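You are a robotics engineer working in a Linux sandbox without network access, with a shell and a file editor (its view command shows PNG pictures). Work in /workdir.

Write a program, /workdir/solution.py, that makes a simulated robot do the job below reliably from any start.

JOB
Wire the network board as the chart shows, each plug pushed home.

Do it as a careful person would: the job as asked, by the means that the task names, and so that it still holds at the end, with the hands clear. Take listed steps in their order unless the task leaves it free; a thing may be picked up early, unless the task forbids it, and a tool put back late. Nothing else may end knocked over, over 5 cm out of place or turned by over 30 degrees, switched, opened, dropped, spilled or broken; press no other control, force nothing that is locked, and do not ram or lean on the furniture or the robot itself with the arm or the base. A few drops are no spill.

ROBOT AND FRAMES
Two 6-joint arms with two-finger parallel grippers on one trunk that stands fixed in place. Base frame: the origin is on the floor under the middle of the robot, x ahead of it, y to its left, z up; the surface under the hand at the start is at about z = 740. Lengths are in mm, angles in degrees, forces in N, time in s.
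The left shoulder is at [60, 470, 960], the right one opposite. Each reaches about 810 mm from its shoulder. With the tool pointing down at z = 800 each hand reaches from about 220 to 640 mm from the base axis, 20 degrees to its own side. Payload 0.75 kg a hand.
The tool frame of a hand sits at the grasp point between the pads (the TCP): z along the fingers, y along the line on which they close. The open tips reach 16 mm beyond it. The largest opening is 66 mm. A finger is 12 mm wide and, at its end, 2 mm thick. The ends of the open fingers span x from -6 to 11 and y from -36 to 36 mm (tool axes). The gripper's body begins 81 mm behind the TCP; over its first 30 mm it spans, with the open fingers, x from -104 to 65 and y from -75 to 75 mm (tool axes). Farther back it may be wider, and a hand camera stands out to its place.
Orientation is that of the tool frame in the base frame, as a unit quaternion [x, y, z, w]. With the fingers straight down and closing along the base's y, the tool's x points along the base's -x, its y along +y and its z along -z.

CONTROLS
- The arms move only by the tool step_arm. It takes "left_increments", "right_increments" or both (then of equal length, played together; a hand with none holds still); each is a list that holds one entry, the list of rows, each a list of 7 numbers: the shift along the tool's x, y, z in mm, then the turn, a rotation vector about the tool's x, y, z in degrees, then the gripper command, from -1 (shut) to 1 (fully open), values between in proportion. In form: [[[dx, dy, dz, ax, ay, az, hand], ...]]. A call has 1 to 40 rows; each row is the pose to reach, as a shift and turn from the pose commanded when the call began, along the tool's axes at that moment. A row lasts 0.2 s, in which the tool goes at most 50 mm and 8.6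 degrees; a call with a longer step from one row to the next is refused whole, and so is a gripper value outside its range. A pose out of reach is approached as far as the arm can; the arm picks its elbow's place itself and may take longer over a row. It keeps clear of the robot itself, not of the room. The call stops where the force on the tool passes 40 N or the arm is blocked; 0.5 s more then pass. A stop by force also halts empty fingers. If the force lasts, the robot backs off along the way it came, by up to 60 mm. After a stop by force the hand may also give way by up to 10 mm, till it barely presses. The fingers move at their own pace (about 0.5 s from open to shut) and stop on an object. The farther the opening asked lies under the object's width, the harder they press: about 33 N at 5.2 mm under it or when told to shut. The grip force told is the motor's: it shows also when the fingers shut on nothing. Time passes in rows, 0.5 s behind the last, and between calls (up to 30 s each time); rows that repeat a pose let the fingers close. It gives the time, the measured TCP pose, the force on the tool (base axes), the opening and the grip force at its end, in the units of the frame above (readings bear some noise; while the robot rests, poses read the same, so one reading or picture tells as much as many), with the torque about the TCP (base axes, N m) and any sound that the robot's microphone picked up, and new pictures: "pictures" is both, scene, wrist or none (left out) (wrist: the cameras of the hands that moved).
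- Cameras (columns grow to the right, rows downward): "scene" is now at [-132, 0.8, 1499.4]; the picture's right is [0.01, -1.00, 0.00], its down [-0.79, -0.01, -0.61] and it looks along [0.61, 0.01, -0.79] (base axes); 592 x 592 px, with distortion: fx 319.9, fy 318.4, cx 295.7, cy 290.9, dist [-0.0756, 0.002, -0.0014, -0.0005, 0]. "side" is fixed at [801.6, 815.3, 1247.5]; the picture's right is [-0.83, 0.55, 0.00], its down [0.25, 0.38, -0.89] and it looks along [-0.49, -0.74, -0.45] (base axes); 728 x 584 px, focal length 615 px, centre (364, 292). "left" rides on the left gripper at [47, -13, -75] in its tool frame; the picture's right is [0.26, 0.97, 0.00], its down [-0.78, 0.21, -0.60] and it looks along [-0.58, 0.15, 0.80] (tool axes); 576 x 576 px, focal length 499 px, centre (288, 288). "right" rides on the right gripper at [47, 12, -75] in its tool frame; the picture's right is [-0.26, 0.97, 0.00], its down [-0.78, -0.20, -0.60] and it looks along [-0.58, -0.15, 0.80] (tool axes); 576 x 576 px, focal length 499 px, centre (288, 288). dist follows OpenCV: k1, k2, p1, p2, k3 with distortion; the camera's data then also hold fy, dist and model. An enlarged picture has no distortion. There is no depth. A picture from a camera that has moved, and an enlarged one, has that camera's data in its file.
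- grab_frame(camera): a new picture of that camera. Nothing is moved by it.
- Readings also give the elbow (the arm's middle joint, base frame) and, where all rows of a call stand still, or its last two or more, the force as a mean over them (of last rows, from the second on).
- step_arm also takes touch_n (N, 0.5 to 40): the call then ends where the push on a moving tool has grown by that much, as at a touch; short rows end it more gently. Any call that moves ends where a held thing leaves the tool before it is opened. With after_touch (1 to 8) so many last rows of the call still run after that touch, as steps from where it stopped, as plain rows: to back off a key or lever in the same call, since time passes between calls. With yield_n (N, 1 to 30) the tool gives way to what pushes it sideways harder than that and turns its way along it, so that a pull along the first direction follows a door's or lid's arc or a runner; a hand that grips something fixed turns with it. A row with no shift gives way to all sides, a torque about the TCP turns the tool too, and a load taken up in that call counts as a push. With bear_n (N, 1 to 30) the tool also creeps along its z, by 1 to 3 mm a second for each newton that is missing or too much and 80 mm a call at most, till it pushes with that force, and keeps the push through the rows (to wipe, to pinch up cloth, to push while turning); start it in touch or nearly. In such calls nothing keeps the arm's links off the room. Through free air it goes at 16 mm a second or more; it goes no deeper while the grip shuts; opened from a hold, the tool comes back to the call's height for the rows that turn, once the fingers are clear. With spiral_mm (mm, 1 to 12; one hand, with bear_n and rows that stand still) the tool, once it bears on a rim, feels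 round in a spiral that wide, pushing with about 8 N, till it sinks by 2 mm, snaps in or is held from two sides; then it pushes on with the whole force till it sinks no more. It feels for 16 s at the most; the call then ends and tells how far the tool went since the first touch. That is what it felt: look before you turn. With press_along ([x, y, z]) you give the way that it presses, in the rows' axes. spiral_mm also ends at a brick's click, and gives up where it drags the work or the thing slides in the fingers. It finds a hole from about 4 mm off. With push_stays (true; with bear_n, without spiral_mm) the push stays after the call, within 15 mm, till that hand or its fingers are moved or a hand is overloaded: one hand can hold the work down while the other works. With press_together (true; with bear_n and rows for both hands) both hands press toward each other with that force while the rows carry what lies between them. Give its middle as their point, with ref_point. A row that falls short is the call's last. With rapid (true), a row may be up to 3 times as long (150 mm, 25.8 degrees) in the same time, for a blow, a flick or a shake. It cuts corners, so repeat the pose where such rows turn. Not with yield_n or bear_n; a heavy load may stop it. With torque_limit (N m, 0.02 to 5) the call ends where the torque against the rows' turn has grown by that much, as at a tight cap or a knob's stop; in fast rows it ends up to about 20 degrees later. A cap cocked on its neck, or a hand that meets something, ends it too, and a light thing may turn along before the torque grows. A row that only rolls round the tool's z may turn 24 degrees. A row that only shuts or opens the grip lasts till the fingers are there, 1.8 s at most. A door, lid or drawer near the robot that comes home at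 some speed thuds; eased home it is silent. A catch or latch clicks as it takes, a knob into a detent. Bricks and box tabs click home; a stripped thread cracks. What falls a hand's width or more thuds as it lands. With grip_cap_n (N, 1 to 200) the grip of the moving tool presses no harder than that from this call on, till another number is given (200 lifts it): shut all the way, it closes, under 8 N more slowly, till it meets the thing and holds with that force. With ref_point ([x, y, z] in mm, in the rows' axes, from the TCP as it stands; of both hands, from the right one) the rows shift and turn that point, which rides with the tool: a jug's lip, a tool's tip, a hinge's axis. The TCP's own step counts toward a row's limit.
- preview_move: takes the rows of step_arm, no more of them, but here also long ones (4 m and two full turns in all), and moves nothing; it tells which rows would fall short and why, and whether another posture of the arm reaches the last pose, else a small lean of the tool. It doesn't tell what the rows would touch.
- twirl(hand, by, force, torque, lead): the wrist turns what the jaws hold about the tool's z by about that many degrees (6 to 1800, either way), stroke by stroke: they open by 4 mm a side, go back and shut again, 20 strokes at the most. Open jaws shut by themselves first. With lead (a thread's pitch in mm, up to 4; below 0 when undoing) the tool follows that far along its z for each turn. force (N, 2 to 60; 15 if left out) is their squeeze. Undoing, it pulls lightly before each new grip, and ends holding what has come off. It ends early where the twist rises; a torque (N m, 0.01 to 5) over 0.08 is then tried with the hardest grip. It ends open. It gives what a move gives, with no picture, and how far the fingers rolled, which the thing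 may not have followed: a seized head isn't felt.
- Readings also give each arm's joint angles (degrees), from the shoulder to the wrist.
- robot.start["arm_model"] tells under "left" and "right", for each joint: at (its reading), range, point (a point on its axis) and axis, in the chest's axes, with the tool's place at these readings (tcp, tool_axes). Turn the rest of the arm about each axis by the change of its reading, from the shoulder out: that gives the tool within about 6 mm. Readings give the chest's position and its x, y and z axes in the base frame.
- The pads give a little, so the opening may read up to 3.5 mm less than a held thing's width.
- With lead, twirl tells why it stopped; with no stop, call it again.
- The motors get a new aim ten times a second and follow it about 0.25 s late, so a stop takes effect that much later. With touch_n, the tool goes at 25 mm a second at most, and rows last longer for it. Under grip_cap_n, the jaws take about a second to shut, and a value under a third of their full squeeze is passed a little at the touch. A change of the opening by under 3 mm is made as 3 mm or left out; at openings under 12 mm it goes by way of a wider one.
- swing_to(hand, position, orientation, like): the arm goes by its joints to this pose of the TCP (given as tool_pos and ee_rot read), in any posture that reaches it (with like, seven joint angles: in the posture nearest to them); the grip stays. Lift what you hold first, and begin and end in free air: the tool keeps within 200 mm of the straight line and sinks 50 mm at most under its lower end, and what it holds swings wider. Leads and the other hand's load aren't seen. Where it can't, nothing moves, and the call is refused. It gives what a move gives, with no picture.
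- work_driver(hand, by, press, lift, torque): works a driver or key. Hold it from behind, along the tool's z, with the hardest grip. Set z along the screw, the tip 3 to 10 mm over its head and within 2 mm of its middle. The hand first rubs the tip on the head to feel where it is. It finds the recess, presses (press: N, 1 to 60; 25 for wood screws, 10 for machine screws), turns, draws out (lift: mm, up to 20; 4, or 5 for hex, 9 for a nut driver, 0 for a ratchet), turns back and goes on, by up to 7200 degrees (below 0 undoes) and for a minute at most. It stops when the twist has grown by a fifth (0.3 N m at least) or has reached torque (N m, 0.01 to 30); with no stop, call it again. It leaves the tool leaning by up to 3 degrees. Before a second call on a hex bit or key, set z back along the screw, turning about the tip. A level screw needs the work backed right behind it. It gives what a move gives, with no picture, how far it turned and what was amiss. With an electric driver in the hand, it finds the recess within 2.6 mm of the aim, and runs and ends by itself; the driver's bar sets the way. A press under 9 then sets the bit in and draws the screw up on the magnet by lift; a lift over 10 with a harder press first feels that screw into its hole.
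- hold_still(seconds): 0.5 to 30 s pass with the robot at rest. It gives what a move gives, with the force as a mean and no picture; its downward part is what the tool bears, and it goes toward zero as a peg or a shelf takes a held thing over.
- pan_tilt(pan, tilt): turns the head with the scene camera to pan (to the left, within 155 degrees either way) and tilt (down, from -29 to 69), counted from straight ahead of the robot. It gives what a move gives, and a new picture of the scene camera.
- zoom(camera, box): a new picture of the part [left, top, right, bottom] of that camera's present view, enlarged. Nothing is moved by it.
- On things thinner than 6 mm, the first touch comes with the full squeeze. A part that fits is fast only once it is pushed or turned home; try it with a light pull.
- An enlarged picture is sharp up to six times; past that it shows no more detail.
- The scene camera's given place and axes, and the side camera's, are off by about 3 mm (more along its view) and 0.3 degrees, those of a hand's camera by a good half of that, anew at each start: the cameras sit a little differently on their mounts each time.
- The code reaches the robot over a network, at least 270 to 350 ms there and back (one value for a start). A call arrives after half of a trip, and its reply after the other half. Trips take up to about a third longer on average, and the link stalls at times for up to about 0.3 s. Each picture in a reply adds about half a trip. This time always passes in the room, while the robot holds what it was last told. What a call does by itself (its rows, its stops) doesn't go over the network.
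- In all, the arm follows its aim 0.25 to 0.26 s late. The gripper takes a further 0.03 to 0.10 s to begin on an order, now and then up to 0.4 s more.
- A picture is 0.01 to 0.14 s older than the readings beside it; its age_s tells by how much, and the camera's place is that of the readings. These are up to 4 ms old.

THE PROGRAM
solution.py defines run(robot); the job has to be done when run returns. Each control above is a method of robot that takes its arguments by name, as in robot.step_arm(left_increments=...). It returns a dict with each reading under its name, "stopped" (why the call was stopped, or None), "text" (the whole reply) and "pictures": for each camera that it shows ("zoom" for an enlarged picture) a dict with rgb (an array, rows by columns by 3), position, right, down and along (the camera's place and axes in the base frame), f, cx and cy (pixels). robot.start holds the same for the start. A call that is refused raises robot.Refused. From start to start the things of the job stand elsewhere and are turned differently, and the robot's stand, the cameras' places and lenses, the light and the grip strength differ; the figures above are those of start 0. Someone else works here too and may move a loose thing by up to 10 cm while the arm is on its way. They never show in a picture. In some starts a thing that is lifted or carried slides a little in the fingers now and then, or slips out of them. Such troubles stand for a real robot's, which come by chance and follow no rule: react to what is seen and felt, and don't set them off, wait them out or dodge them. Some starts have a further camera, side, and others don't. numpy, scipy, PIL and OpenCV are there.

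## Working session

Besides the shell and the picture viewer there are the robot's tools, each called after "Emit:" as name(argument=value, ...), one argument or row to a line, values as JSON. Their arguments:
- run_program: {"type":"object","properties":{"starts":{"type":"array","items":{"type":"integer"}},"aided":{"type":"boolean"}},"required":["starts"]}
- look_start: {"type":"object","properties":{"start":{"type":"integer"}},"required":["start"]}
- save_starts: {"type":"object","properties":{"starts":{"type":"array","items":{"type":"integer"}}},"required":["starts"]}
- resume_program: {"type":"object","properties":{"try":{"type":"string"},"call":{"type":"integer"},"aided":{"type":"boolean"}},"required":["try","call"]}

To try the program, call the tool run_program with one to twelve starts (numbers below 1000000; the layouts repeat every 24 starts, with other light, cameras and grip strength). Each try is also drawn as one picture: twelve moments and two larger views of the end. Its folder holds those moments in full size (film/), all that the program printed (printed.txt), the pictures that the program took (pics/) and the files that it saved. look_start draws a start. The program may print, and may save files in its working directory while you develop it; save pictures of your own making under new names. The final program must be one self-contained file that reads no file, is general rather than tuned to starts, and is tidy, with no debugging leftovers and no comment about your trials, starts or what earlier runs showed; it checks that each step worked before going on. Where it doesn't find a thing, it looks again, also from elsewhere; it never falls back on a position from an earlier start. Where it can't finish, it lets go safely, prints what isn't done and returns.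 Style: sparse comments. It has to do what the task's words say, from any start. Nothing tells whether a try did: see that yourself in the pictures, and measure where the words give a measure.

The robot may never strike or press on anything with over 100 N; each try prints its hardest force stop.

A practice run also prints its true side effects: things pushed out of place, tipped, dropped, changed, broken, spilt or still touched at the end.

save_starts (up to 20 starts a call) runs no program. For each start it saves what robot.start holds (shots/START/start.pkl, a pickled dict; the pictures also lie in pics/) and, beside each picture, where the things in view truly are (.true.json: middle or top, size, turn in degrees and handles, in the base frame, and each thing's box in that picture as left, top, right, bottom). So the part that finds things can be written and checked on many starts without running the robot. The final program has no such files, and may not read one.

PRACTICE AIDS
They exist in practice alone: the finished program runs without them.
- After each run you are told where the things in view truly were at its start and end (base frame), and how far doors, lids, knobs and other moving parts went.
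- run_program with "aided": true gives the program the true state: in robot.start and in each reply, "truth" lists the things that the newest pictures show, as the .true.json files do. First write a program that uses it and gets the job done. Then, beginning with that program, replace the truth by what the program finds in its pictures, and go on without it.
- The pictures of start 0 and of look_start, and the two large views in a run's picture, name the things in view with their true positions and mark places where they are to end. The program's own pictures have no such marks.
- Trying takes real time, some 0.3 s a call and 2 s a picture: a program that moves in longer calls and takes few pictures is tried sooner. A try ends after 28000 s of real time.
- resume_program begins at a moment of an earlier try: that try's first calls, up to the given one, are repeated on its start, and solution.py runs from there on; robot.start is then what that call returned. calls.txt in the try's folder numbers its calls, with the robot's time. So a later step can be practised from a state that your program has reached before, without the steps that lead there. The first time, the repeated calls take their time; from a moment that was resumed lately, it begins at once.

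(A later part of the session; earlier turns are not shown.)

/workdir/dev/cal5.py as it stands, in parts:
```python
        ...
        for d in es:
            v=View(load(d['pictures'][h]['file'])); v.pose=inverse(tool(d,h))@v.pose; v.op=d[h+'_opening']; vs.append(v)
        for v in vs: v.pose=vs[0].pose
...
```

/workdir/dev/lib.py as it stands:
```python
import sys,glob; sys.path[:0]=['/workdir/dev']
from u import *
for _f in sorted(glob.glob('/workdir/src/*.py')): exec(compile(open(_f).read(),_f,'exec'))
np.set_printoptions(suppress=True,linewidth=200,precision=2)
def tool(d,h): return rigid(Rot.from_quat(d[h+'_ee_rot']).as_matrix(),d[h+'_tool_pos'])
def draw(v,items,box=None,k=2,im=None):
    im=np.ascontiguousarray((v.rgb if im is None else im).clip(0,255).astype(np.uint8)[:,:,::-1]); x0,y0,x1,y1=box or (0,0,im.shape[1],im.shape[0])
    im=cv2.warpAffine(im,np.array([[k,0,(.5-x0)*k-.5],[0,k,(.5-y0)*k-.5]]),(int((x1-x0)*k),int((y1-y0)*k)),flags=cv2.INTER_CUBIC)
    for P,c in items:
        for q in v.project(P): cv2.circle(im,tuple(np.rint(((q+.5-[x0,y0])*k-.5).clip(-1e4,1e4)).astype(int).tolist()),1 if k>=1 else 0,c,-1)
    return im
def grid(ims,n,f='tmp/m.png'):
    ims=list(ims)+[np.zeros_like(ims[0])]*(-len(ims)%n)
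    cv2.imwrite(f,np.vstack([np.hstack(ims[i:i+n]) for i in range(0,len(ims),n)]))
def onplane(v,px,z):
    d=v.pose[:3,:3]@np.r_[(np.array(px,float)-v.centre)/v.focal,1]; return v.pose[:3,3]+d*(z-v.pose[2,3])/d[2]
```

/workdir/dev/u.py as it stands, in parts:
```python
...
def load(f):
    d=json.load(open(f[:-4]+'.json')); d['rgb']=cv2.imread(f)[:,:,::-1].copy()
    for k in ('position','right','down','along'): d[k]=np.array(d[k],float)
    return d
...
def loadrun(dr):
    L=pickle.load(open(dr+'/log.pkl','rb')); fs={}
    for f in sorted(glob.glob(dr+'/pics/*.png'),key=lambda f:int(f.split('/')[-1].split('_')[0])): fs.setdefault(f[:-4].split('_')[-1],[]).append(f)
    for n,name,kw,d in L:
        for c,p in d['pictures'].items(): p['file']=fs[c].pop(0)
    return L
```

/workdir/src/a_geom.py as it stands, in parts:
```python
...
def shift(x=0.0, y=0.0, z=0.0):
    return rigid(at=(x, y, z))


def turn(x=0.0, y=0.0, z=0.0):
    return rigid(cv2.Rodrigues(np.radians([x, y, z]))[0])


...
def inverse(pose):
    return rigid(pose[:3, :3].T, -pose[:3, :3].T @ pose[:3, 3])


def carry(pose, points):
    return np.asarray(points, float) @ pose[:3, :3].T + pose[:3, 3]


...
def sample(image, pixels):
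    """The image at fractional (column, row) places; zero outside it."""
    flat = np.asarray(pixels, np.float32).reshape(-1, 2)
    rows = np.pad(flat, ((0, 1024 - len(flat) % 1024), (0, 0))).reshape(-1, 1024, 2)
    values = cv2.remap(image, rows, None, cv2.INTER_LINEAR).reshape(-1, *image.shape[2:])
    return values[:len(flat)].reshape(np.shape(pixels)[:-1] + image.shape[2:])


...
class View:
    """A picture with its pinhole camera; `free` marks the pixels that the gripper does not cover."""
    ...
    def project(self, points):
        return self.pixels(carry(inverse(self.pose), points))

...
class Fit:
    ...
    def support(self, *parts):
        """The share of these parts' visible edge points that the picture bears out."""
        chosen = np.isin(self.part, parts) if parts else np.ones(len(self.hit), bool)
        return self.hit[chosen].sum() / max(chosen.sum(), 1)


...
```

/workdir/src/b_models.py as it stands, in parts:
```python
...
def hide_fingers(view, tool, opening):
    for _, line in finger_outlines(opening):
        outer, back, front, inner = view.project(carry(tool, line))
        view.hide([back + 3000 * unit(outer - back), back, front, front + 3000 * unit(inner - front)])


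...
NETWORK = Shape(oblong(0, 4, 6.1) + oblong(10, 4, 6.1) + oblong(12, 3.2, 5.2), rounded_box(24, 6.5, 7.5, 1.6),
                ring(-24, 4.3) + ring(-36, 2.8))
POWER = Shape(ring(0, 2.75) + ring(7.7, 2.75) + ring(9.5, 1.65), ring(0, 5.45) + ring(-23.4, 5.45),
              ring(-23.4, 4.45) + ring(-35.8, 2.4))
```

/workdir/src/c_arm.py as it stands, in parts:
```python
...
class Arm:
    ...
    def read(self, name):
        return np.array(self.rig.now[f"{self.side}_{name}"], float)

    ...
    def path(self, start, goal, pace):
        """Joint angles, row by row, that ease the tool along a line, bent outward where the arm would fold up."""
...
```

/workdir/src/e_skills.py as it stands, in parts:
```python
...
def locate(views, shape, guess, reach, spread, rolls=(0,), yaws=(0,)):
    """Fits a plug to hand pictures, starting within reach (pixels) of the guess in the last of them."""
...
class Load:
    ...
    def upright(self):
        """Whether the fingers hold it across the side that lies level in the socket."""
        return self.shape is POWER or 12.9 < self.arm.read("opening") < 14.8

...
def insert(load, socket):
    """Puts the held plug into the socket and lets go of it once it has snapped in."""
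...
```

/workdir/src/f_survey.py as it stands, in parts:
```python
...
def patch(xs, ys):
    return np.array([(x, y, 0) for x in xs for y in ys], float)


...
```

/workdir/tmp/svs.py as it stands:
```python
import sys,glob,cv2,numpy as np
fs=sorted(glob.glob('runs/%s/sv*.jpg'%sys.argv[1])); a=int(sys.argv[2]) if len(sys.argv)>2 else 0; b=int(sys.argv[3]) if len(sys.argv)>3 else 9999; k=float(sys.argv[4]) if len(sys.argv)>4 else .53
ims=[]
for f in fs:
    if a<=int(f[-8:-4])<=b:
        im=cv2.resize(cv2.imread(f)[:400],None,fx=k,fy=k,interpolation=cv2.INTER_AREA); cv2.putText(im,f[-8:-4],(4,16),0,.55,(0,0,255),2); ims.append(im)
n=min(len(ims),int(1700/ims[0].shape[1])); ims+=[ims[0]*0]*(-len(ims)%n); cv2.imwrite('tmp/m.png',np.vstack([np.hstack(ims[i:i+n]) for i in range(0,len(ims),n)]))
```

View /workdir/tmp/m.png

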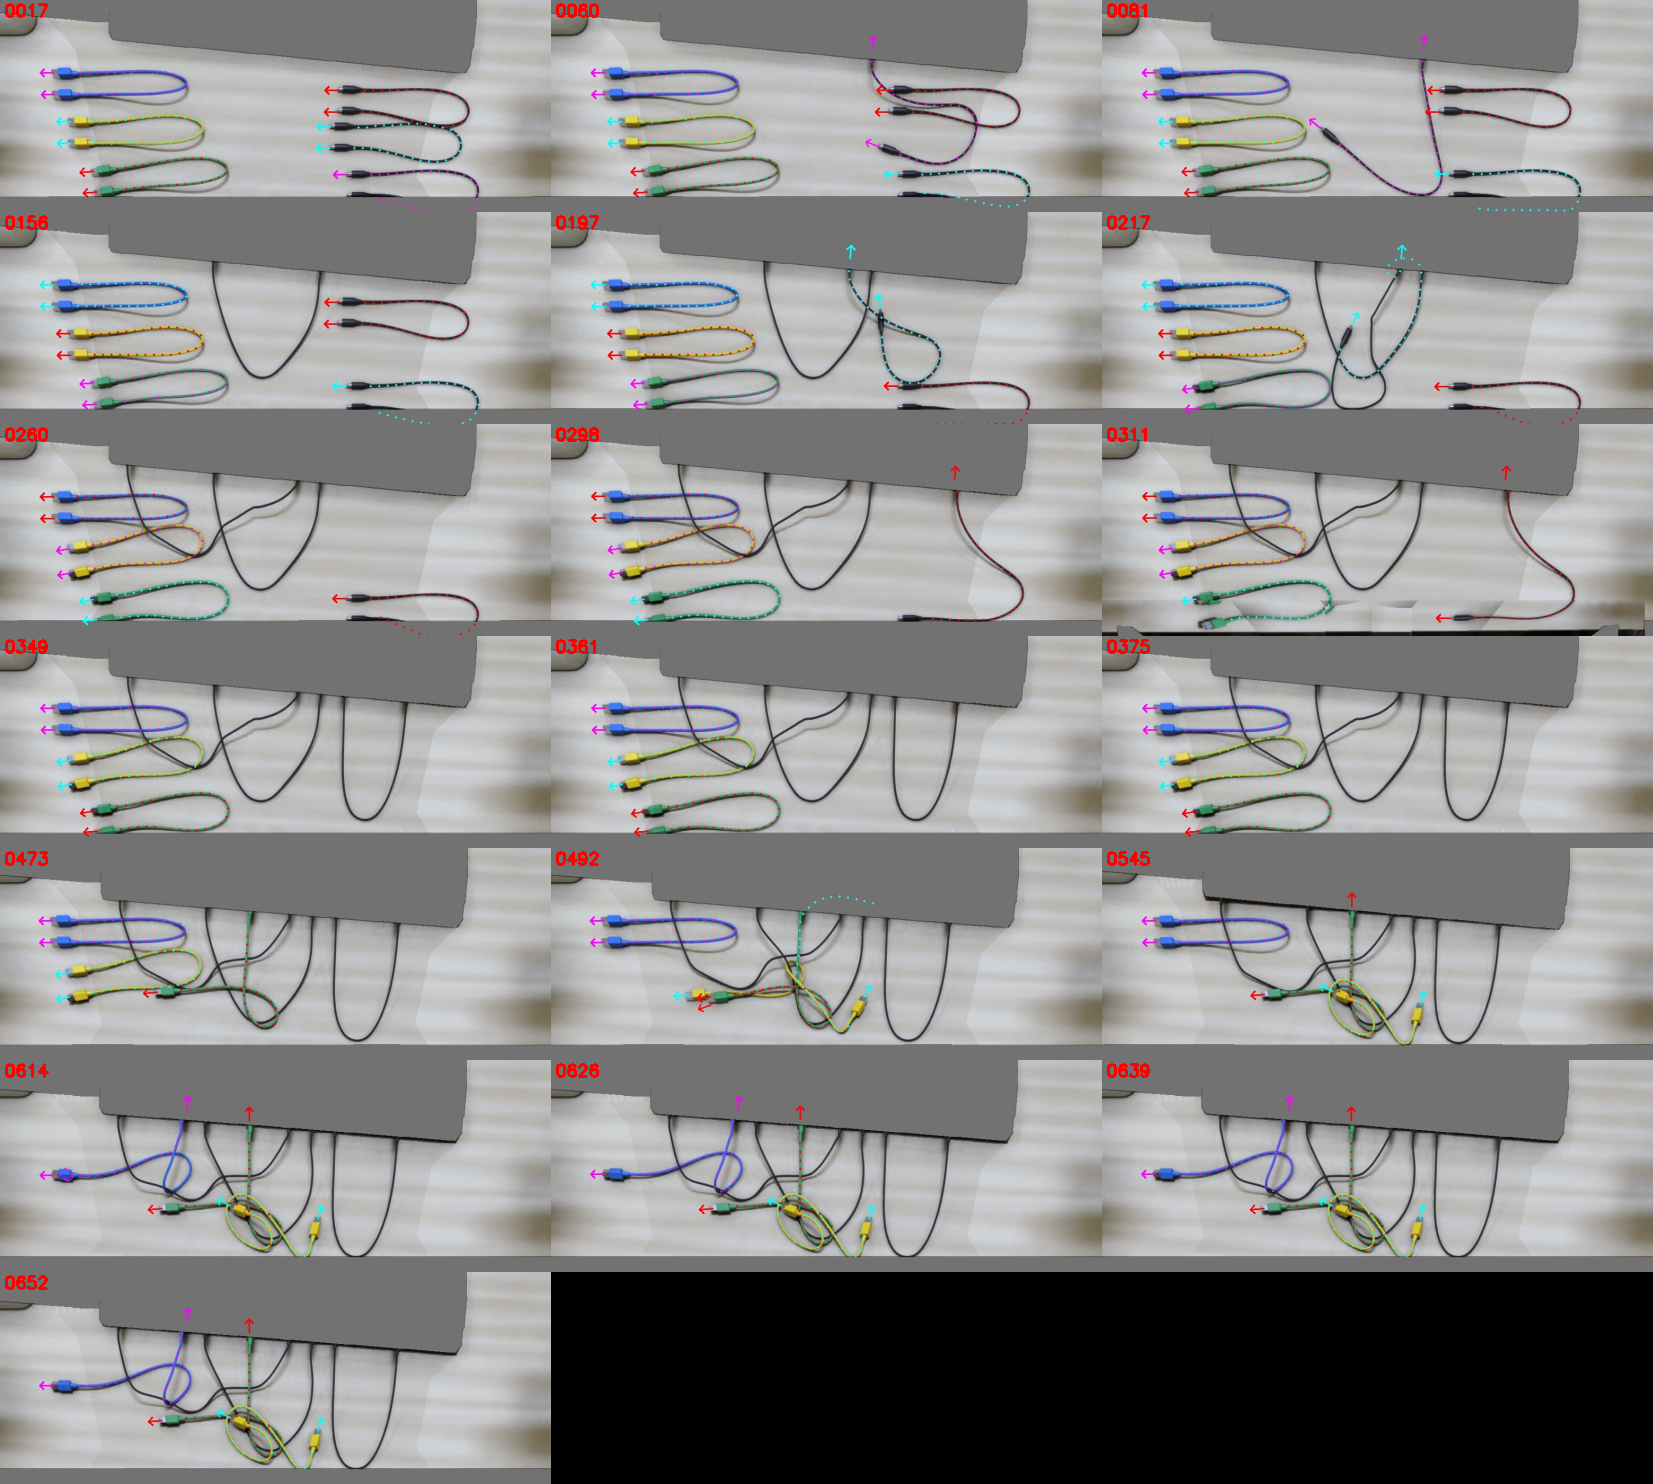

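```bash
cd /workdir; tmp/lg 019_start61 . 170 | awk -F'[[ ]' '$2>=395 && $2<=466' | grep -v locate | head -60
```

```text
[395 1045s] regrip 13.7 [-0.5 0 -0.5 -0.1 0.3 0.3] [55.02 39.92 113.48 -17.12 -64.62 7.67]
[401 1066s] first sight 0.64
[403 1073s] >> stopped in row 4 (right hand): the force on the tool changed by as much as was asked
[403 1073s] brace [-4.51 -2.36 0.54] [46.59 -106.72 73.77] [33.42 40.73 77.67 -0.21 42.97 0.01]
[404 1076s] board 0.58 0.0 0 [-40.9 2.5 23.5 0.6 -0.2 -0.2] [-41.2 1.4 23.6 0.4 -0.1 -0.2]
[405 1079s] board 0.61 0.53 17 [-22.3 -0.2 0.1 -0.1 0.2 0.1] [-22.3 -0.6 0.2 0 0.3 0.1]
[406 1081s] board 0.65 0.5 16 [-16.5 -0.7 -1.5 -0.1 0.1 -0.1] [-16.3 -0.7 -1.4 -0.1 0.1 -0.1]
[413 1090s] push 4 [-8.4 -1.7 0.3 -0.4 -0.1 -0.5] [1.0 -6.0 0.] [0.0 0.0 0.] [-0.1 -0.3 0.2] [1.0 -1.0 28.]
[414 1092s] push 8 [-8.6 -1.7 0.7 -0.4 0.1 -0.2] [-9.0 5.0 -0.] [0 -2.0 0.] [-0.1 -0.4 0.2] [5.0 0 30.]
[415 1094s] push 12 [-7.0 -1.8 0.6 -0.4 -0.2 -0.4] [-6.0 -4.0 -0.] [0 0 0.] [-0.1 -0.5 0.2] [6.0 -2.0 29.]
[416 1096s] push 15 [-6.9 -1.8 0.5 -0.6 -0.1 -0.4] [-14.0 2.0 -0.] [0 -2.0 0.] [-0.2 -0.6 0.2] [5.0 -4.0 29.]
[417 1098s] push 18 [-6.5 -1.9 0.7 -0.6 -0.2 -0.4] [-17.0 4.0 -0.] [0 -1.0 0.] [-0.3 -0.6 0.3] [4.0 -6.0 26.]
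[418 1100s] push 21 [-4.4 -1.8 1.2 -0.8 -0.5 -0.5] [-20.0 4.0 0.] [0 -1.0 -0.] [-0.3 -0.7 0.3] [10.0 -4.0 28.]
[419 1101s] push 24 [-4.4 -1.8 1.2 -0.4 -0.1 -0.1] [-25.0 6.0 -0.] [0 0 -0.] [-0.3 -0.8 0.3] [7.0 -7.0 27.]
[420 1103s] push 26 [-4.2 -1.8 1.2 -0.4 -0.1 -0.1] [-23.0 4.0 -0.] [0.0 1.0 -0.] [-0.3 -0.9 0.2] [11.0 -5.0 29.]
[421 1105s] push 28 [-4.2 -1.9 1.2 -0.5 -0.1 0.0 ] [-22.0 1.0 0.] [0.0 1.0 -0.] [-0.3 -0.9 0.2] [10.0 -7.0 29.]
[422 1107s] push 30 [-4.0 -1.9 1.2 -0.4 -0.1 0.0 ] [-20.0 -4.0 -0.] [0.0 1.0 -0.] [-0.4 -0.9 0.2] [12.0 -6.0 29.]
[423 1109s] push 32 [-3.9 -2.0 1.2 -0.6 -0.2 0.2] [-28.0 9.0 -0.] [0 -1.0 -0.] [-0.7 -0.8 0.2] [12.0 -8.0 31.]
[424 1110s] push 34 [-3.7 -1.8 0.9 -0.6 -0.4 0.2] [-24.0 1.0 0.] [0.0 1.0 -0.] [-1.3 -0.4 0 ] [14.0 -7.0 30.]
[425 1112s] push 36 [-3.6 -1.8 0.9 -0.8 -0.4 0.4] [-30.0 11.0 0.] [0.0 1.0 -0.] [-1.4 -0.3 0 ] [13.0 -7.0 31.]
[426 1114s] push 38 [-2.5 -1.9 0.9 -0.9 -0.9 0.5] [-21.0 -2.0 -0.] [0.0 3.0 -0.] [-1.8 -0.1 0 ] [13.0 -7.0 29.]
[427 1116s] push 40 [-2.5 -1.9 0.9 -1.0 -0.9 0.8] [-33.0 12.0 0.] [0.0 2.0 -0.] [-1.8 -0.1 0.1] [13.0 -8.0 31.]
[431 1124s] first sight 0.4
[434 1138s] >> stopped in row 6 (right hand): the force on the tool changed by as much as was asked
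[434 1138s] brace [19.26 -14.12 0.75] [46.58 -96.7 73.77] [32.29 42.88 74.31 -1.31 41.08 0.32]
[435 1144s] board 0.27 0.8 5 [-46.4 -3.6 14.9 -0.2 0.9 -0.3] [-40.9 -3.3 15.5 -0.6 0.7 -0.2]
[436 1146s] board 0.43 0.92 12 [-22.8 0.3 -0.1 -0.2 -0.1 0.3] [-23.1 2.3 -0.3 0.0 -0.1 0.3]
[437 1148s] board 0.35 1.0 12 [-15.9 0.6 -1.0 0.5 -0.5 -0.1] [-16.4 0.2 -1.1 0.6 -0.5 -0.1]
[444 1158s] push 4 [-9.6 0.4 1.5 0.2 0.0 -0.4] [-5.0 3.0 1.] [0.0 0.0 0.] [-1.0 -0.8 0.0 ] [-4.0 -4.0 27.]
[445 1160s] push 8 [-8.5 0.3 0.5 0 0.2 -0.3] [-7.0 1.0 -0.] [0.0 1.0 0.] [-1.0 -0.9 0.1] [-3.0 -5.0 27.]
[446 1161s] push 12 [-7.7 0.2 0.2 0 0.0 -0.2] [-14.0 4.0 -0.] [0.0 1.0 0.] [-1.0 -1.0 -0.] [3.0 -3.0 29.]
[447 1163s] push 15 [-7.5 0.4 0.3 -0.2 0.2 0 ] [-14.0 0 -0.] [0.0 2.0 0.] [-1.0 -1.0 -0.] [5.0 -4.0 29.]
[448 1165s] push 18 [-4.6 0.6 0.6 -0.4 -0.2 -0.3] [-15.0 -2.0 0.] [0.0 1.0 0.] [-1.0 -1.1 0.1] [4.0 -6.0 28.]
[449 1167s] push 21 [-4.5 0.4 0.6 0 0.1 -0.3] [-23.0 4.0 1.] [0.0 0.0 0.] [-1.0 -1.2 0.0 ] [10.0 -3.0 27.]
[450 1169s] push 24 [-4.4 0.4 0.5 0 0.1 -0.3] [-25.0 6.0 0.] [0.0 1.0 0.] [-0.9 -1.4 0.0 ] [13.0 -3.0 30.]
[451 1170s] push 26 [-4.5 0.5 0.6 0 0.1 -0.2] [-24.0 6.0 -0.] [0.0 2.0 0.] [-0.9 -1.4 0 ] [7.0 -7.0 27.]
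[452 1172s] push 28 [-4.2 0.5 0.6 -0.1 -0.1 -0.1] [-20.0 -2.0 -0.] [0.0 3.0 0.] [-1.1 -1.4 0 ] [10.0 -7.0 29.]
[453 1174s] push 30 [-4.1 0.4 0.5 -0.2 -0.2 0 ] [-21.0 0 -0.] [0.0 2.0 0.] [-1.1 -1.5 0 ] [13.0 -6.0 30.]
[454 1176s] push 32 [-4.1 0.2 0.7 -0.2 -0.2 0.1] [-23.0 1.0 0.] [0.0 1.0 0.] [-1.1 -1.5 0 ] [9.0 -9.0 30.]
[455 1178s] push 34 [-4.1 0.2 0.6 -0.3 -0.3 0.1] [-28.0 9.0 0.] [0.0 1.0 0.] [-1.2 -1.5 0 ] [10.0 -9.0 30.]
[456 1180s] push 36 [-4.0 0.2 0.7 -0.2 -0.3 0.3] [-29.0 10.0 -0.] [0.0 3.0 0.] [-1.2 -1.4 0 ] [10.0 -9.0 30.]
[457 1182s] push 38 [-3.7 0.1 0.6 -0.4 -0.5 0.5] [-27.0 6.0 0.] [0.0 5.0 0.] [-1.3 -1.4 0 ] [10.0 -9.0 30.]
[458 1183s] push 40 [-3.6 0.1 0.7 -0.5 -0.6 0.8] [-24.0 1.0 -0.] [1.0 6.0 0.] [-1.4 -1.3 0 ] [11.0 -8.0 30.]
[460 1187s] >> stopped in row 11 (right hand): the force on the tool passed its limit at 42 N 
[460 1187s] SETBACK stopped in row 11 (right hand): the force on the tool passed its limit at 42 N 
[465 1198s] >> stopped in row 3 (left hand): the force on the tool passed its limit at 40 N 
[465 1198s] SETBACK stopped in row 3 (left hand): the force on the tool passed its limit at 40 N 
```

```bash
cd /workdir; for s in 48 53 61 64; do echo == $s; tmp/lg 019_start$s '===== plug|push [0-9]|snap|SETBACK' 150 | awk '/===== plug/{printf "\n%s %s %s: ", $1,$6,$(NF-0); next} /push/{last=$0; next} /snap/{print "SNAP", last; next}' | cut -c1-170 | grep -v '^$' | grep SNAP; done
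```

```text
== 48
[17 7 1]: SNAP [46 144s] push 26 [-2.2 -0.6 0.6 0.7 -0.4 -0.1] [-21.0 -4.0 -2.] [0 -2.0 -2.] [0.3 1.2 -0.6] [9.0 6.0 27.]
[96 3 -1]: SNAP [120 345s] push 21 [-3.8 -0.3 1.0 -0.8 -0.2 -0.3] [-17.0 0.0 -1.] [0 -1.0 -2.] [0.2 0.0 -0.9] [10.0 -5.0 26.]
[136 6 1]: SNAP [188 503s] push 38 [-1.0 -0.3 1.8 0.7 -0.3 -0.8] [-19.0 0 -2.] [0 -5.0 -1.] [-0.9 0.5 -0.6] [13.0 4.0 29.]
[235 0 -1]: SNAP [262 711s] push 26 [-2.5 -0.2 1.2 -0.2 0.1 -0.2] [-14.0 -1.0 -3.] [0 -1.0 -4.] [0 -0.2 -1.2] [12.0 -5.0 27.]
[296 5 -1]: SNAP [338 921s] push 24 [-0.4 -0.1 -0.6 -0.7 -0.2 -0.3] [-18.0 -1.0 -0.] [0 -1.0 -0.] [0.9 0.3 -1.0 ] [11.0 -4.0 29.]
[354 11 1]: SNAP [402 1083s] push 30 [-2.1 -0.3 0.1 0.5 0.3 0.2] [-24.0 -1.0 0.] [0.0 1.0 1.] [-1.5 0.7 -0.9] [15.0 5.0 28.]
[418 2 1]: SNAP [461 1240s] push 28 [-0.6 0 -0.3 -0.4 0 -0.6] [-19.0 -2.0 -2.] [0 -1.0 0.] [0.0 0.2 -1.0 ] [16.0 -1.0 30.]
== 53
[17 7 1]: SNAP [45 146s] push 30 [0.3 -0.9 -0.3 0.8 -0.1 -0.9] [-23.0 -4.0 -0.] [0 -5.0 -2.] [-1.3 -0.9 -0.7] [14.0 3.0 28.]
[89 3 -1]: SNAP [118 359s] push 34 [1.9 1.3 0.4 -0.9 -0.4 0.2] [-27.0 -1.0 -4.] [0 0 -2.] [-3.7 0.8 -0.7] [14.0 -4.0 30.]
[259 10 1]: SNAP [286 781s] push 24 [-2.0 -0.8 1.2 0.1 -0.2 0.2] [-19.0 1.0 -1.] [0 0 -1.] [-1.1 -1.0 -0.5] [11.0 6.0 27.]
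== 61
[17 7 1]: SNAP [44 142s] push 26 [-1.9 1.1 -0.5 0.7 0 0.2] [-22.0 1.0 -2.] [0.0 1.0 -3.] [0.7 -0.1 -1.6] [20.0 -4.0 30.]
[81 3 -1]: SNAP [140 364s] push 26 [-0.2 0.5 -0.2 -0.6 -0.2 -0.2] [-22.0 2.0 -2.] [0 0 -3.] [-1.4 -1.4 0.3] [13.0 -4.0 28.]
[156 6 1]: SNAP [181 468s] push 15 [-4.0 0.3 0.3 0.5 -0.2 0.2] [-16.0 0.0 -1.] [0 -1.0 -1.] [0.4 0.5 -0.7] [9.0 0 28.]
[217 0 -1]: SNAP [244 625s] push 28 [-1.0 0.0 -0.4 -0.1 -0.4 -0.4] [-18.0 1.0 -2.] [0 -1.0 -3.] [-0.2 -1.4 0.4] [4.0 -15.0 29.]
[260 10 1]: SNAP [282 725s] push 18 [-1.6 0.3 -0.6 0.8 0 0.3] [-14.0 1.0 -4.] [0.0 0.0 -2.] [-0.2 1.0 -0.7] [6.0 5.0 29.]
[311 8 -1]: SNAP [333 871s] push 18 [-0.6 0.4 0.4 0.4 -0.2 0.2] [-14.0 2.0 -3.] [0.0 0.0 -2.] [0.2 0.3 -0.6] [11.0 0 28.]
[545 2 1]: SNAP [598 1525s] push 34 [0.6 0.2 0.7 -0.8 -0.2 -0.1] [-31.0 3.0 0.] [0 -2.0 -0.] [-2.7 0.2 0.3] [11.0 -9.0 30.]
== 64
[17 7 1]: SNAP [47 151s] push 30 [-2.0 -0.1 -0.6 0.7 -0.6 -0.4] [-21.0 0 -2.] [0 -1.0 -3.] [0.0 -0.2 -0.4] [22.0 -4.0 29.]
[95 3 -1]: SNAP [119 375s] push 24 [-2.0 0.0 0.1 -0.4 0 -0.3] [-19.0 0.0 -4.] [0 0 -2.] [-0.3 0.2 0.3] [12.0 -4.0 28.]
[135 6 1]: SNAP [164 488s] push 30 [-1.5 -0.2 0.3 0.8 -0.5 -0.4] [-21.0 -1.0 -2.] [0 -4.0 -2.] [-0.9 0.2 -2.3] [14.0 2.0 29.]
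[221 10 1]: SNAP [249 714s] push 32 [-0.4 -0.5 0.0 0.8 0.0 -0.1] [-27.0 3.0 -2.] [0.0 1.0 -3.] [-2.5 1.0 -4.1] [6.0 12.0 28.]
```

```bash
cd /workdir
python tmp/svs.py 019_start48 0 9999 .53; tmp/lg 019_start48 '=====|SETBACK' 60
```

```text
[17 66s] ===== plug in 7 -2.88 0 [array([431.0 , -139.3, 745
[62 172s] ===== tow 3 -5.33 0 [array([371.0 , -115.3, 745.4,
[68 205s] SETBACK the plug is not square in the fingers
[76 217s] ===== tow 3 -5.86 1 [array([373.0 , -110.3, 745.4,
[96 274s] ===== plug in 3 -6.31 0 [array([353.7, 148.6, 745.
[136 373s] ===== plug in 6 2.24 0 [array([265.0 , -97.3, 745
[203 528s] ===== look 0 -3 0 None
[216 582s] ===== tow 0 -5.2 0 [array([211.0 , -89.5, 745.4, 
[222 604s] SETBACK the plug is not seen in the fingers
[235 634s] ===== plug in 0 -6.05 0 [array([318.3, -48.0 , 74
[278 737s] ===== tow 11 2.62 0 [array([278.9, 399.6, 747.5, 
[296 791s] ===== plug in 5 -1.74 0 [array([258.9, 305.8, 747
[354 949s] ===== plug in 11 -5.45 0 [array([361.5, -53.5, 74
[418 1111s] ===== plug in 2 6.3 0 [array([475.0 , 424.0 , 74
[477 1268s] ===== plug in 1 -5.27 0 [array([386.9, 443.3, 74
[482 1293s] SETBACK the plug is not square in the fingers
[490 1306s] ===== plug in 1 -5.91 1 [array([387.9, 444.3, 74
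[494 1330s] SETBACK the plug is not square in the fingers
[502 1344s] ===== tow 1 -0.49 0 [array([384.9, 441.9, 747.5,
[506 1369s] SETBACK the plug is not square in the fingers
[514 1382s] ===== plug in 1 -6.55 2 [array([383.9, 443.9, 74
[518 1407s] SETBACK the plug is not square in the fingers
[526 1420s] ===== drag 1 2.41 0 ['left', array([503.6, 229.1
[542 1463s] ===== tow 1 1.05 1 [array([282.2, 328.9, 747.5, 
[546 1491s] SETBACK the plug is not square in the fingers
[554 1505s] ===== plug in 1 -5.19 3 [array([281.6, 325.0 , 7
[559 1537s] SETBACK the plug is not square in the fingers
[568 1554s] ===== drag 1 3.05 1 ['left', array([503.6, 229.1
[584 1599s] ===== tow 1 0.59 2 [array([281.0 , 242.4, 747.5,
[588 1626s] SETBACK the plug is not square in the fingers
```

View /workdir/tmp/m.png

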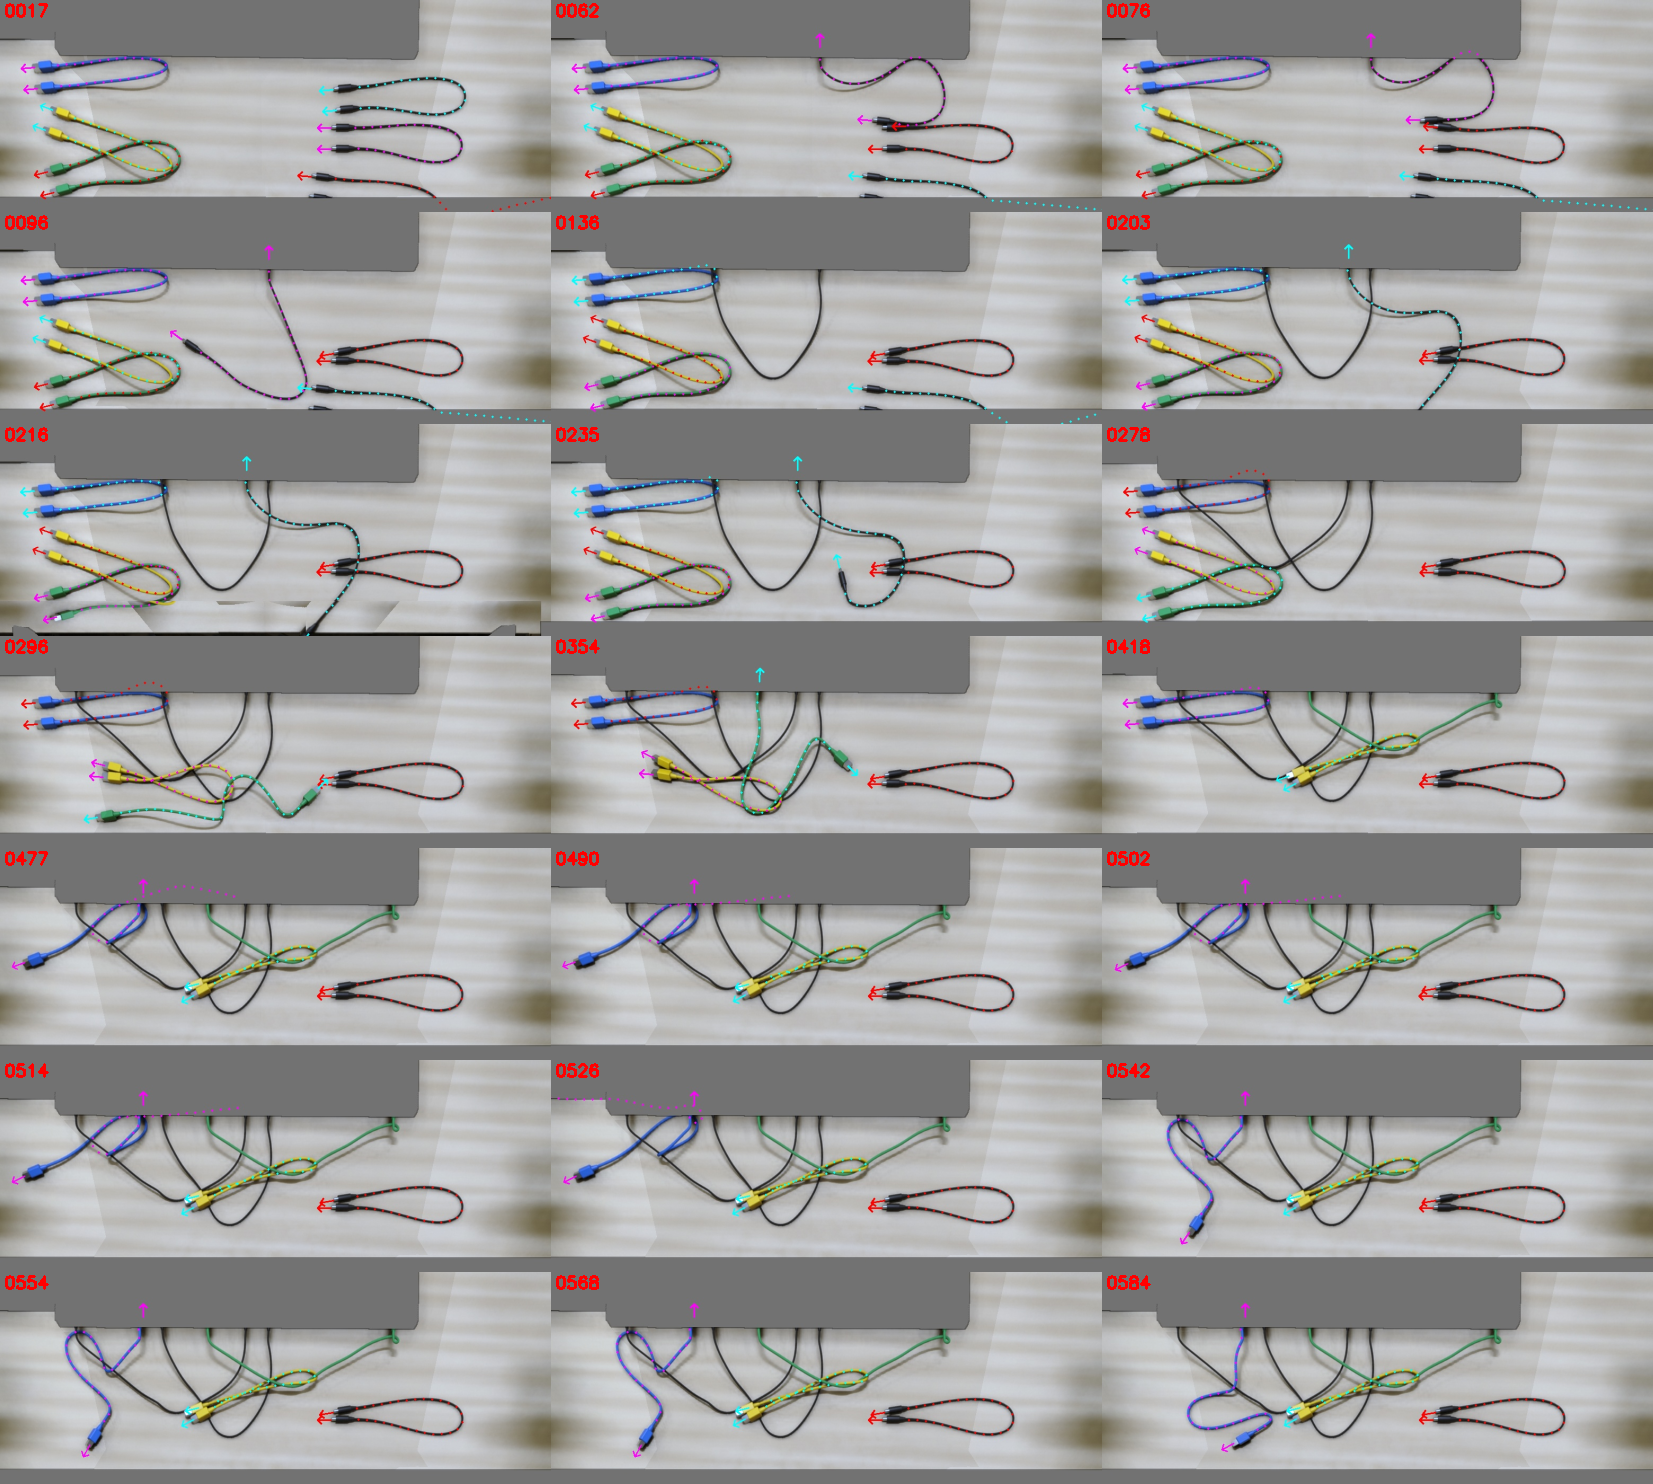

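```bash
cd /workdir
tmp/lg 019_start64 'first sight|SETBACK' 90; tmp/lg 019_start48 . 150 | awk -F'[[ ]' '$2>=217 && $2<=223'; cat dev/show.py dev/u.py
```

```text
[26 107s] first sight 0.95
[104 340s] first sight 0.93
[143 446s] first sight 0.99
[209 613s] first sight 0.12
[209 613s] SETBACK the board is not where it was seen
[229 671s] first sight 0.85
[266 762s] SETBACK the plug is not where it was seen
[309 895s] SETBACK the fingers missed the cable
[334 977s] SETBACK the fingers missed the cable
[344 1009s] SETBACK the plug has moved
[352 1037s] SETBACK the plug is not where it was seen
[382 1142s] first sight 0.09
[382 1142s] SETBACK the board is not where it was seen
[394 1185s] SETBACK the plug is not where it was seen
[405 1224s] SETBACK the plug is not square in the fingers
[217 594s] locate [0.53] [0.6, 0.5, 0.59] 66 [11.3 0.8 4.1 -0.9 -1.6 0.3]
[218 597s] locate [0.49] [0.3, 0.49, 0.53] 148 [0.3 0 0.8 -0.5 -1.2 0.1]
[221 602s] shut 9.4 [0.3 0.1 1.1 -0.3 0.1 0 ] [201.6 -82.6 750.0 138.7 -1.2 0.1]
[222 604s] locate [0.15] [0.0, 0.16, 0.15] 39 [-0.3 0.1 -0.8 0 0 0.0 ]
[222 604s] locate [0.18] [0.0, 0.11, 0.25] 38 [0.1 0 0.9 0 -1.8 0 ]
[222 604s] SETBACK the plug is not seen in the fingers
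"""show.py RUN call... : wrist pictures with the fitted models of those calls"""
from lib import *
def show(dr,calls,k=.7,ncol=4):
    L=loadrun(dr); N=pickle.load(open(dr+'/notes.pkl','rb')); ims=[]
    for c in calls:
        for side,p in L[c][3]['pictures'].items():
            v=View(load(p['file'])); items=[]; n=[x for x in N if x[0]==c and x[1] in('locate','ins')]
            if n:
                _,tag,d=n[-1]; v.pose=d['cam'] if tag=='ins' else d['cams'][-1]; S=NETWORK if d['net'] else POWER
                items=[(carry(d['plug'],S.edges(v,inverse(v.pose)@d['plug']).points),(0,0,255))]
                if tag=='ins': items.append((carry(d['board'],BOARD.points[BOARD.weight>0]),(0,255,0)))
            im=cv2.resize(draw(v,items,k=1,im=255*(v.rgb/255)**.7),(int(576*k),)*2,interpolation=cv2.INTER_AREA); cv2.putText(im,f'{c} {side}',(5,18),0,.6,(255,0,255),2); ims.append(im)
    return ims
if __name__=='__main__':
    ims=[];k=.7;a=sys.argv[1:]
    if a[0][:2]=='k=': k=float(a.pop(0)[2:])
    for x in a:
        if x.isdigit(): ims+=show(dr,[int(x)],k)
        else: dr='runs/'+x
    grid(ims,min(len(ims),int(1650/576/k)))
import numpy as np, cv2, json, glob, pickle
from scipy.spatial.transform import Rotation as Rot
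def load(f):
    d=json.load(open(f[:-4]+'.json')); d['rgb']=cv2.imread(f)[:,:,::-1].copy()
    for k in ('position','right','down','along'): d[k]=np.array(d[k],float)
    return d
def camR(d):
    R=np.array([d['right'],d['down'],d['along']]).T
    U,_,V=np.linalg.svd(R); return U@V
def proj(d,P):
    q=(P-d['position'])@camR(d)
    return np.stack([d['f']*q[...,0]/q[...,2]+d['cx'],d.get('fy',d['f'])*q[...,1]/q[...,2]+d['cy']],-1)-0.5
def samp(d,P):
    uv=proj(d,P).astype(np.float32)
    return cv2.remap(d['rgb'],uv[...,0],uv[...,1],cv2.INTER_CUBIC)
def loadrun(dr):
    L=pickle.load(open(dr+'/log.pkl','rb')); fs={}
    for f in sorted(glob.glob(dr+'/pics/*.png'),key=lambda f:int(f.split('/')[-1].split('_')[0])): fs.setdefault(f[:-4].split('_')[-1],[]).append(f)
    for n,name,kw,d in L:
        for c,p in d['pictures'].items(): p['file']=fs[c].pop(0)
    return L
```

```bash
cd /workdir; python dev/show.py k=.55 019_start64 209 382 019_start48 217 218 222 019_start64 266 344 352 394 019_start61 435
```

```text
(no output)
```

View /workdir/tmp/m.png

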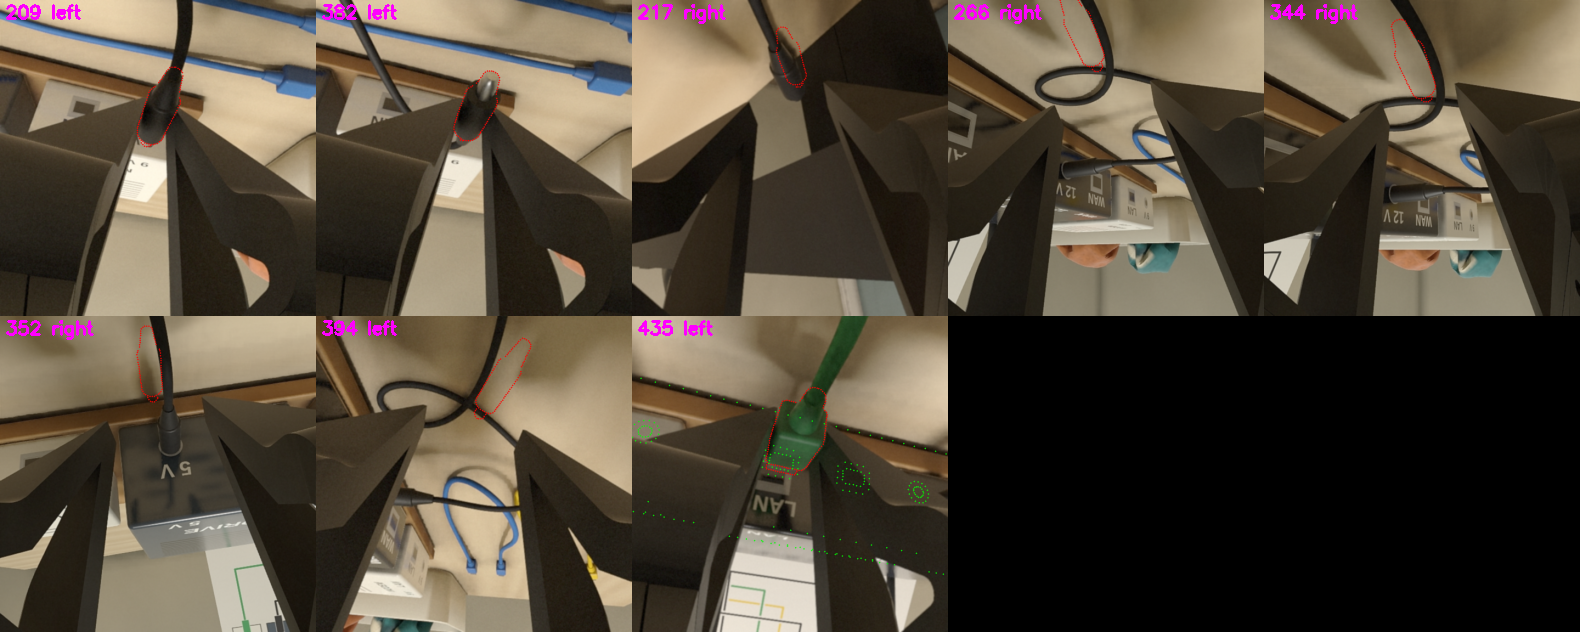

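```bash
cd /workdir
python - <<'E'
s=open('dev/u.py').read()
s=s.replace("    return L\n","    return {x[0]:x for x in L}\n") if s.endswith("\n") else s.replace("    return L","    return {x[0]:x for x in L}\n")
open('dev/u.py','w').write(s)
E
cat > tmp/r1.py <<'E'
import sys; sys.path.insert(0,'dev')
from lib import *
log=note=lambda *a,**k:None; ypr=lambda P:0
for dr in sorted(glob.glob('runs/019_*')):
    L=loadrun(dr); N=[n for n in pickle.load(open(dr+'/notes.pkl','rb')) if n[1]=='locate']
    for (c0,_,d0),(c,_,d) in zip(N,N[1:]):
        if len(d['cams'])==2 and d['plug'][2,3]<800:
            V=[]
            for cc,cam in zip((c0,c),d['cams']):
                (side,p),=L[cc][3]['pictures'].items(); v=View(load(p['file'])); T=cam@inverse(v.pose)@tool(L[cc][3],side); v.pose=cam; hide_fingers(v,T,L[cc][3][side+'_opening']); V.append(v)
            S=NETWORK if d['net'] else POWER; P=d['plug']
            a=locate(V,S,P,6,[3,3,4,10,5,4]); b=locate(V,S,P@shift(-S.body)@turn(z=180),6,[3,3,4,10,5,4])
            br=lambda xs:np.mean([np.median(sample(v.rgb,v.project(carry(P,patch(xs,[-1,0,1])))),0) for v in V],0).round()
            print(dr[-2:],c,side[0],'N' if d['net'] else 'P',d0['guess'][:2,3].round(),(P-d0['guess'])[:3,3].round(),'%.2f %.2f | %.2f %.2f'%(a.support(),b.support(),a.support(0,2),b.support(0,2)),br([4,6,8]),br([-28,-30,-32]))
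E
python tmp/r1.py | sed 's/\.\([] ]\)/\1/g' | tr -s ' '
```

```text
Traceback (most recent call last):
  File "/workdir/tmp/r1.py", line 12, in <module>
    a=locate(V,S,P,6,[3,3,4,10,5,4]); b=locate(V,S,P@shift(-S.body)@turn(z=180),6,[3,3,4,10,5,4])
  File "/workdir/src/e_skills.py", line 44, in locate
    note('locate', cams=[v.pose for v in views], plug=best.pose, guess=guess, net=shape is NETWORK)  #D
    ^^^^
NameError: name 'note' is not defined. Did you mean: 'None'?
```

```bash
cd /workdir; cat >> dev/lib.py <<'E'
log=note=debug_survey=lambda *a,**k:None
def ypr(P): return np.r_[P[:3, 3], Rotation.from_matrix(P[:3, :3]).as_euler('ZYX', degrees=True)].round(1)
E
python tmp/r1.py | sed 's/\.\([] ]\)/\1/g' | tr -s ' '
```

```text
48 19 r P [ 431 -139] [ 1 2 -1] 0.94 0.60 | 0.84 0.24 [39 34 27] [25 21 16]
48 64 r P [ 371 -115] [ 1 -0 -1] 0.84 0.56 | 0.64 0.21 [37 31 23] [23 19 15]
48 78 r P [ 373 -110] [-1 1 -0] 0.88 0.57 | 0.73 0.24 [41 35 27] [26 22 18]
48 98 l P [354 149] [0 0 1] 0.78 0.50 | 0.70 0.14 [30 25 18] [27 20 15]
48 138 r P [265 -97] [ 2 -2 -0] 0.77 0.45 | 0.75 0.17 [32 27 22] [19 16 12]
48 218 r P [211 -89] [-9 7 5] 0.52 0.42 | 0.56 0.26 [26 23 20] [15 11 8]
48 237 l P [318 -48] [-1 1 -1] 0.87 0.57 | 0.79 0.20 [34 27 20] [31 25 20]
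48 280 l N [279 400] [-6 7 -1] 0.79 0.54 | 0.73 0.31 [27 47 17] [25 47 16]
48 298 l N [259 306] [-4 7 -1] 0.82 0.54 | 0.65 0.26 [29 52 20] [22 41 13]
48 357 r N [362 -53] [-7 -5 -1] 0.86 0.44 | 0.81 0.13 [111 98 75] [38 72 33]
48 420 l N [475 424] [-4 2 -2] 0.76 0.56 | 0.61 0.30 [115 97 72] [34 50 80]
48 479 l N [387 443] [-7 2 1] 0.92 0.51 | 0.80 0.17 [26 36 52] [20 29 43]
48 492 l N [388 444] [-7 2 1] 0.93 0.50 | 0.84 0.15 [27 36 52] [20 29 44]
48 504 l N [385 442] [-5 3 1] 0.93 0.47 | 0.83 0.10 [25 34 47] [20 29 44]
48 516 l N [384 444] [-4 2 1] 0.83 0.48 | 0.75 0.16 [31 35 48] [21 31 47]
48 544 l N [282 329] [-8 0 1] 0.85 0.53 | 0.81 0.24 [62 59 63] [27 41 63]
48 557 l N [282 325] [-8 4 1] 0.87 0.48 | 0.75 0.13 [34 46 64] [23 36 55]
48 586 l N [281 242] [-7 4 1] 0.74 0.50 | 0.58 0.21 [32 42 57] [24 35 52]
53 19 r P [ 439 -174] [4 5 0] 0.94 0.66 | 0.84 0.41 [36 32 28] [26 23 19]
53 91 l P [351 144] [-0 1 -0] 0.93 0.60 | 0.82 0.24 [32 25 20] [27 21 17]
53 136 r P [ 344 -129] [ 1 3 -0] 0.59 0.37 | 0.53 0.24 [38 32 26] [21 18 14]
53 191 r P [297 -40] [ 1 -1 0] 0.81 0.60 | 0.69 0.25 [58 51 40] [26 23 19]
53 242 l N [275 414] [-7 3 -2] 0.79 0.56 | 0.70 0.33 [29 51 20] [24 43 16]
53 261 r P [ 285 -113] [ 1 -1 1] 0.90 0.55 | 0.77 0.12 [24 21 17] [15 13 10]
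53 318 r P [ 308 -286] [-10 7 -2] 0.29 0.25 | 0.43 0.27 [123 102 74] [41 29 16]
61 19 r P [ 360 -134] [3 3 1] 0.95 0.59 | 0.86 0.23 [40 36 33] [29 26 24]
61 64 r P [ 320 -128] [4 0 0] 0.82 0.57 | 0.69 0.28 [52 47 45] [43 40 39]
61 83 l P [352 80] [ 2 0 -2] 0.94 0.54 | 0.84 0.12 [40 36 31] [28 25 21]
61 160 r P [ 429 -149] [2 1 1] 0.83 0.64 | 0.75 0.41 [50 45 44] [31 27 25]
61 199 r P [ 408 -122] [ 2 -2 -0] 0.61 0.41 | 0.63 0.28 [66 57 48] [36 32 30]
61 219 l P [377 32] [ 2 -0 -1] 0.85 0.56 | 0.77 0.20 [44 39 31] [27 25 22]
61 262 r P [ 270 -164] [ 3 -2 0] 0.76 0.44 | 0.75 0.18 [68 60 50] [36 33 31]
61 313 r P [ 233 -167] [1 2 0] 0.86 0.57 | 0.77 0.18 [67 61 57] [40 36 34]
61 351 l N [271 313] [-6 1 1] 0.69 0.42 | 0.66 0.16 [40 65 28] [22 48 18]
61 363 l N [270 313] [-7 1 1] 0.75 0.40 | 0.66 0.11 [37 64 27] [22 47 18]
61 377 l N [232 306] [-12 -0 2] 0.83 0.51 | 0.75 0.21 [143 134 111] [33 74 31]
61 475 l N [366 360] [-6 -2 1] 0.62 0.44 | 0.57 0.28 [117 88 13] [95 69 9]
61 494 l N [323 232] [-6 -2 -2] 0.81 0.51 | 0.63 0.22 [106 79 23] [102 75 10]
61 547 l N [462 388] [-7 0 -1] 0.72 0.55 | 0.68 0.39 [33 51 79] [23 39 64]
61 616 l N [382 388] [ 0 -1 1] 0.87 0.46 | 0.70 0.11 [33 47 71] [21 35 58]
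61 628 l N [384 389] [-0 -3 2] 0.72 0.45 | 0.60 0.21 [34 47 71] [22 36 58]
61 641 l N [384 389] [-0 -2 2] 0.80 0.46 | 0.62 0.19 [31 45 69] [21 35 57]
61 654 l N [385 389] [-1 -2 2] 0.79 0.48 | 0.56 0.22 [32 47 72] [22 35 58]
64 19 r P [ 440 -177] [ 4 5 -0] 0.94 0.58 | 0.85 0.19 [33 32 26] [20 18 15]
64 65 r P [ 273 -102] [2 4 1] 0.92 0.56 | 0.83 0.28 [31 28 23] [18 17 13]
64 97 l P [218 21] [-7 -5 1] 0.92 0.65 | 0.83 0.34 [19 18 14] [33 30 26]
64 137 r P [ 362 -134] [3 2 1] 0.94 0.58 | 0.84 0.20 [36 33 28] [25 23 18]
64 182 r P [286 -98] [3 5 1] 0.92 0.55 | 0.84 0.29 [28 26 21] [21 20 16]
64 202 l P [358 151] [ 2 1 -1] 0.93 0.60 | 0.82 0.23 [33 30 24] [26 23 18]
64 223 r P [311 53] [3 2 2] 0.92 0.57 | 0.81 0.21 [30 28 23] [24 23 18]
64 275 l P [275 105] [ 0 0 -2] 0.92 0.56 | 0.82 0.16 [115 104 83] [17 15 10]
64 344 r P [460 104] [ 2 -20 -4] 0.29 0.25 | 0.37 0.21 [112 100 77] [49 42 29]
64 374 l P [222 63] [ 7 -5 -1] 0.61 0.90 | 0.14 0.78 [21 18 16] [82 73 53]
64 403 l N [280 376] [-3 -1 1] 0.68 0.41 | 0.53 0.14 [36 67 26] [23 47 17]
```

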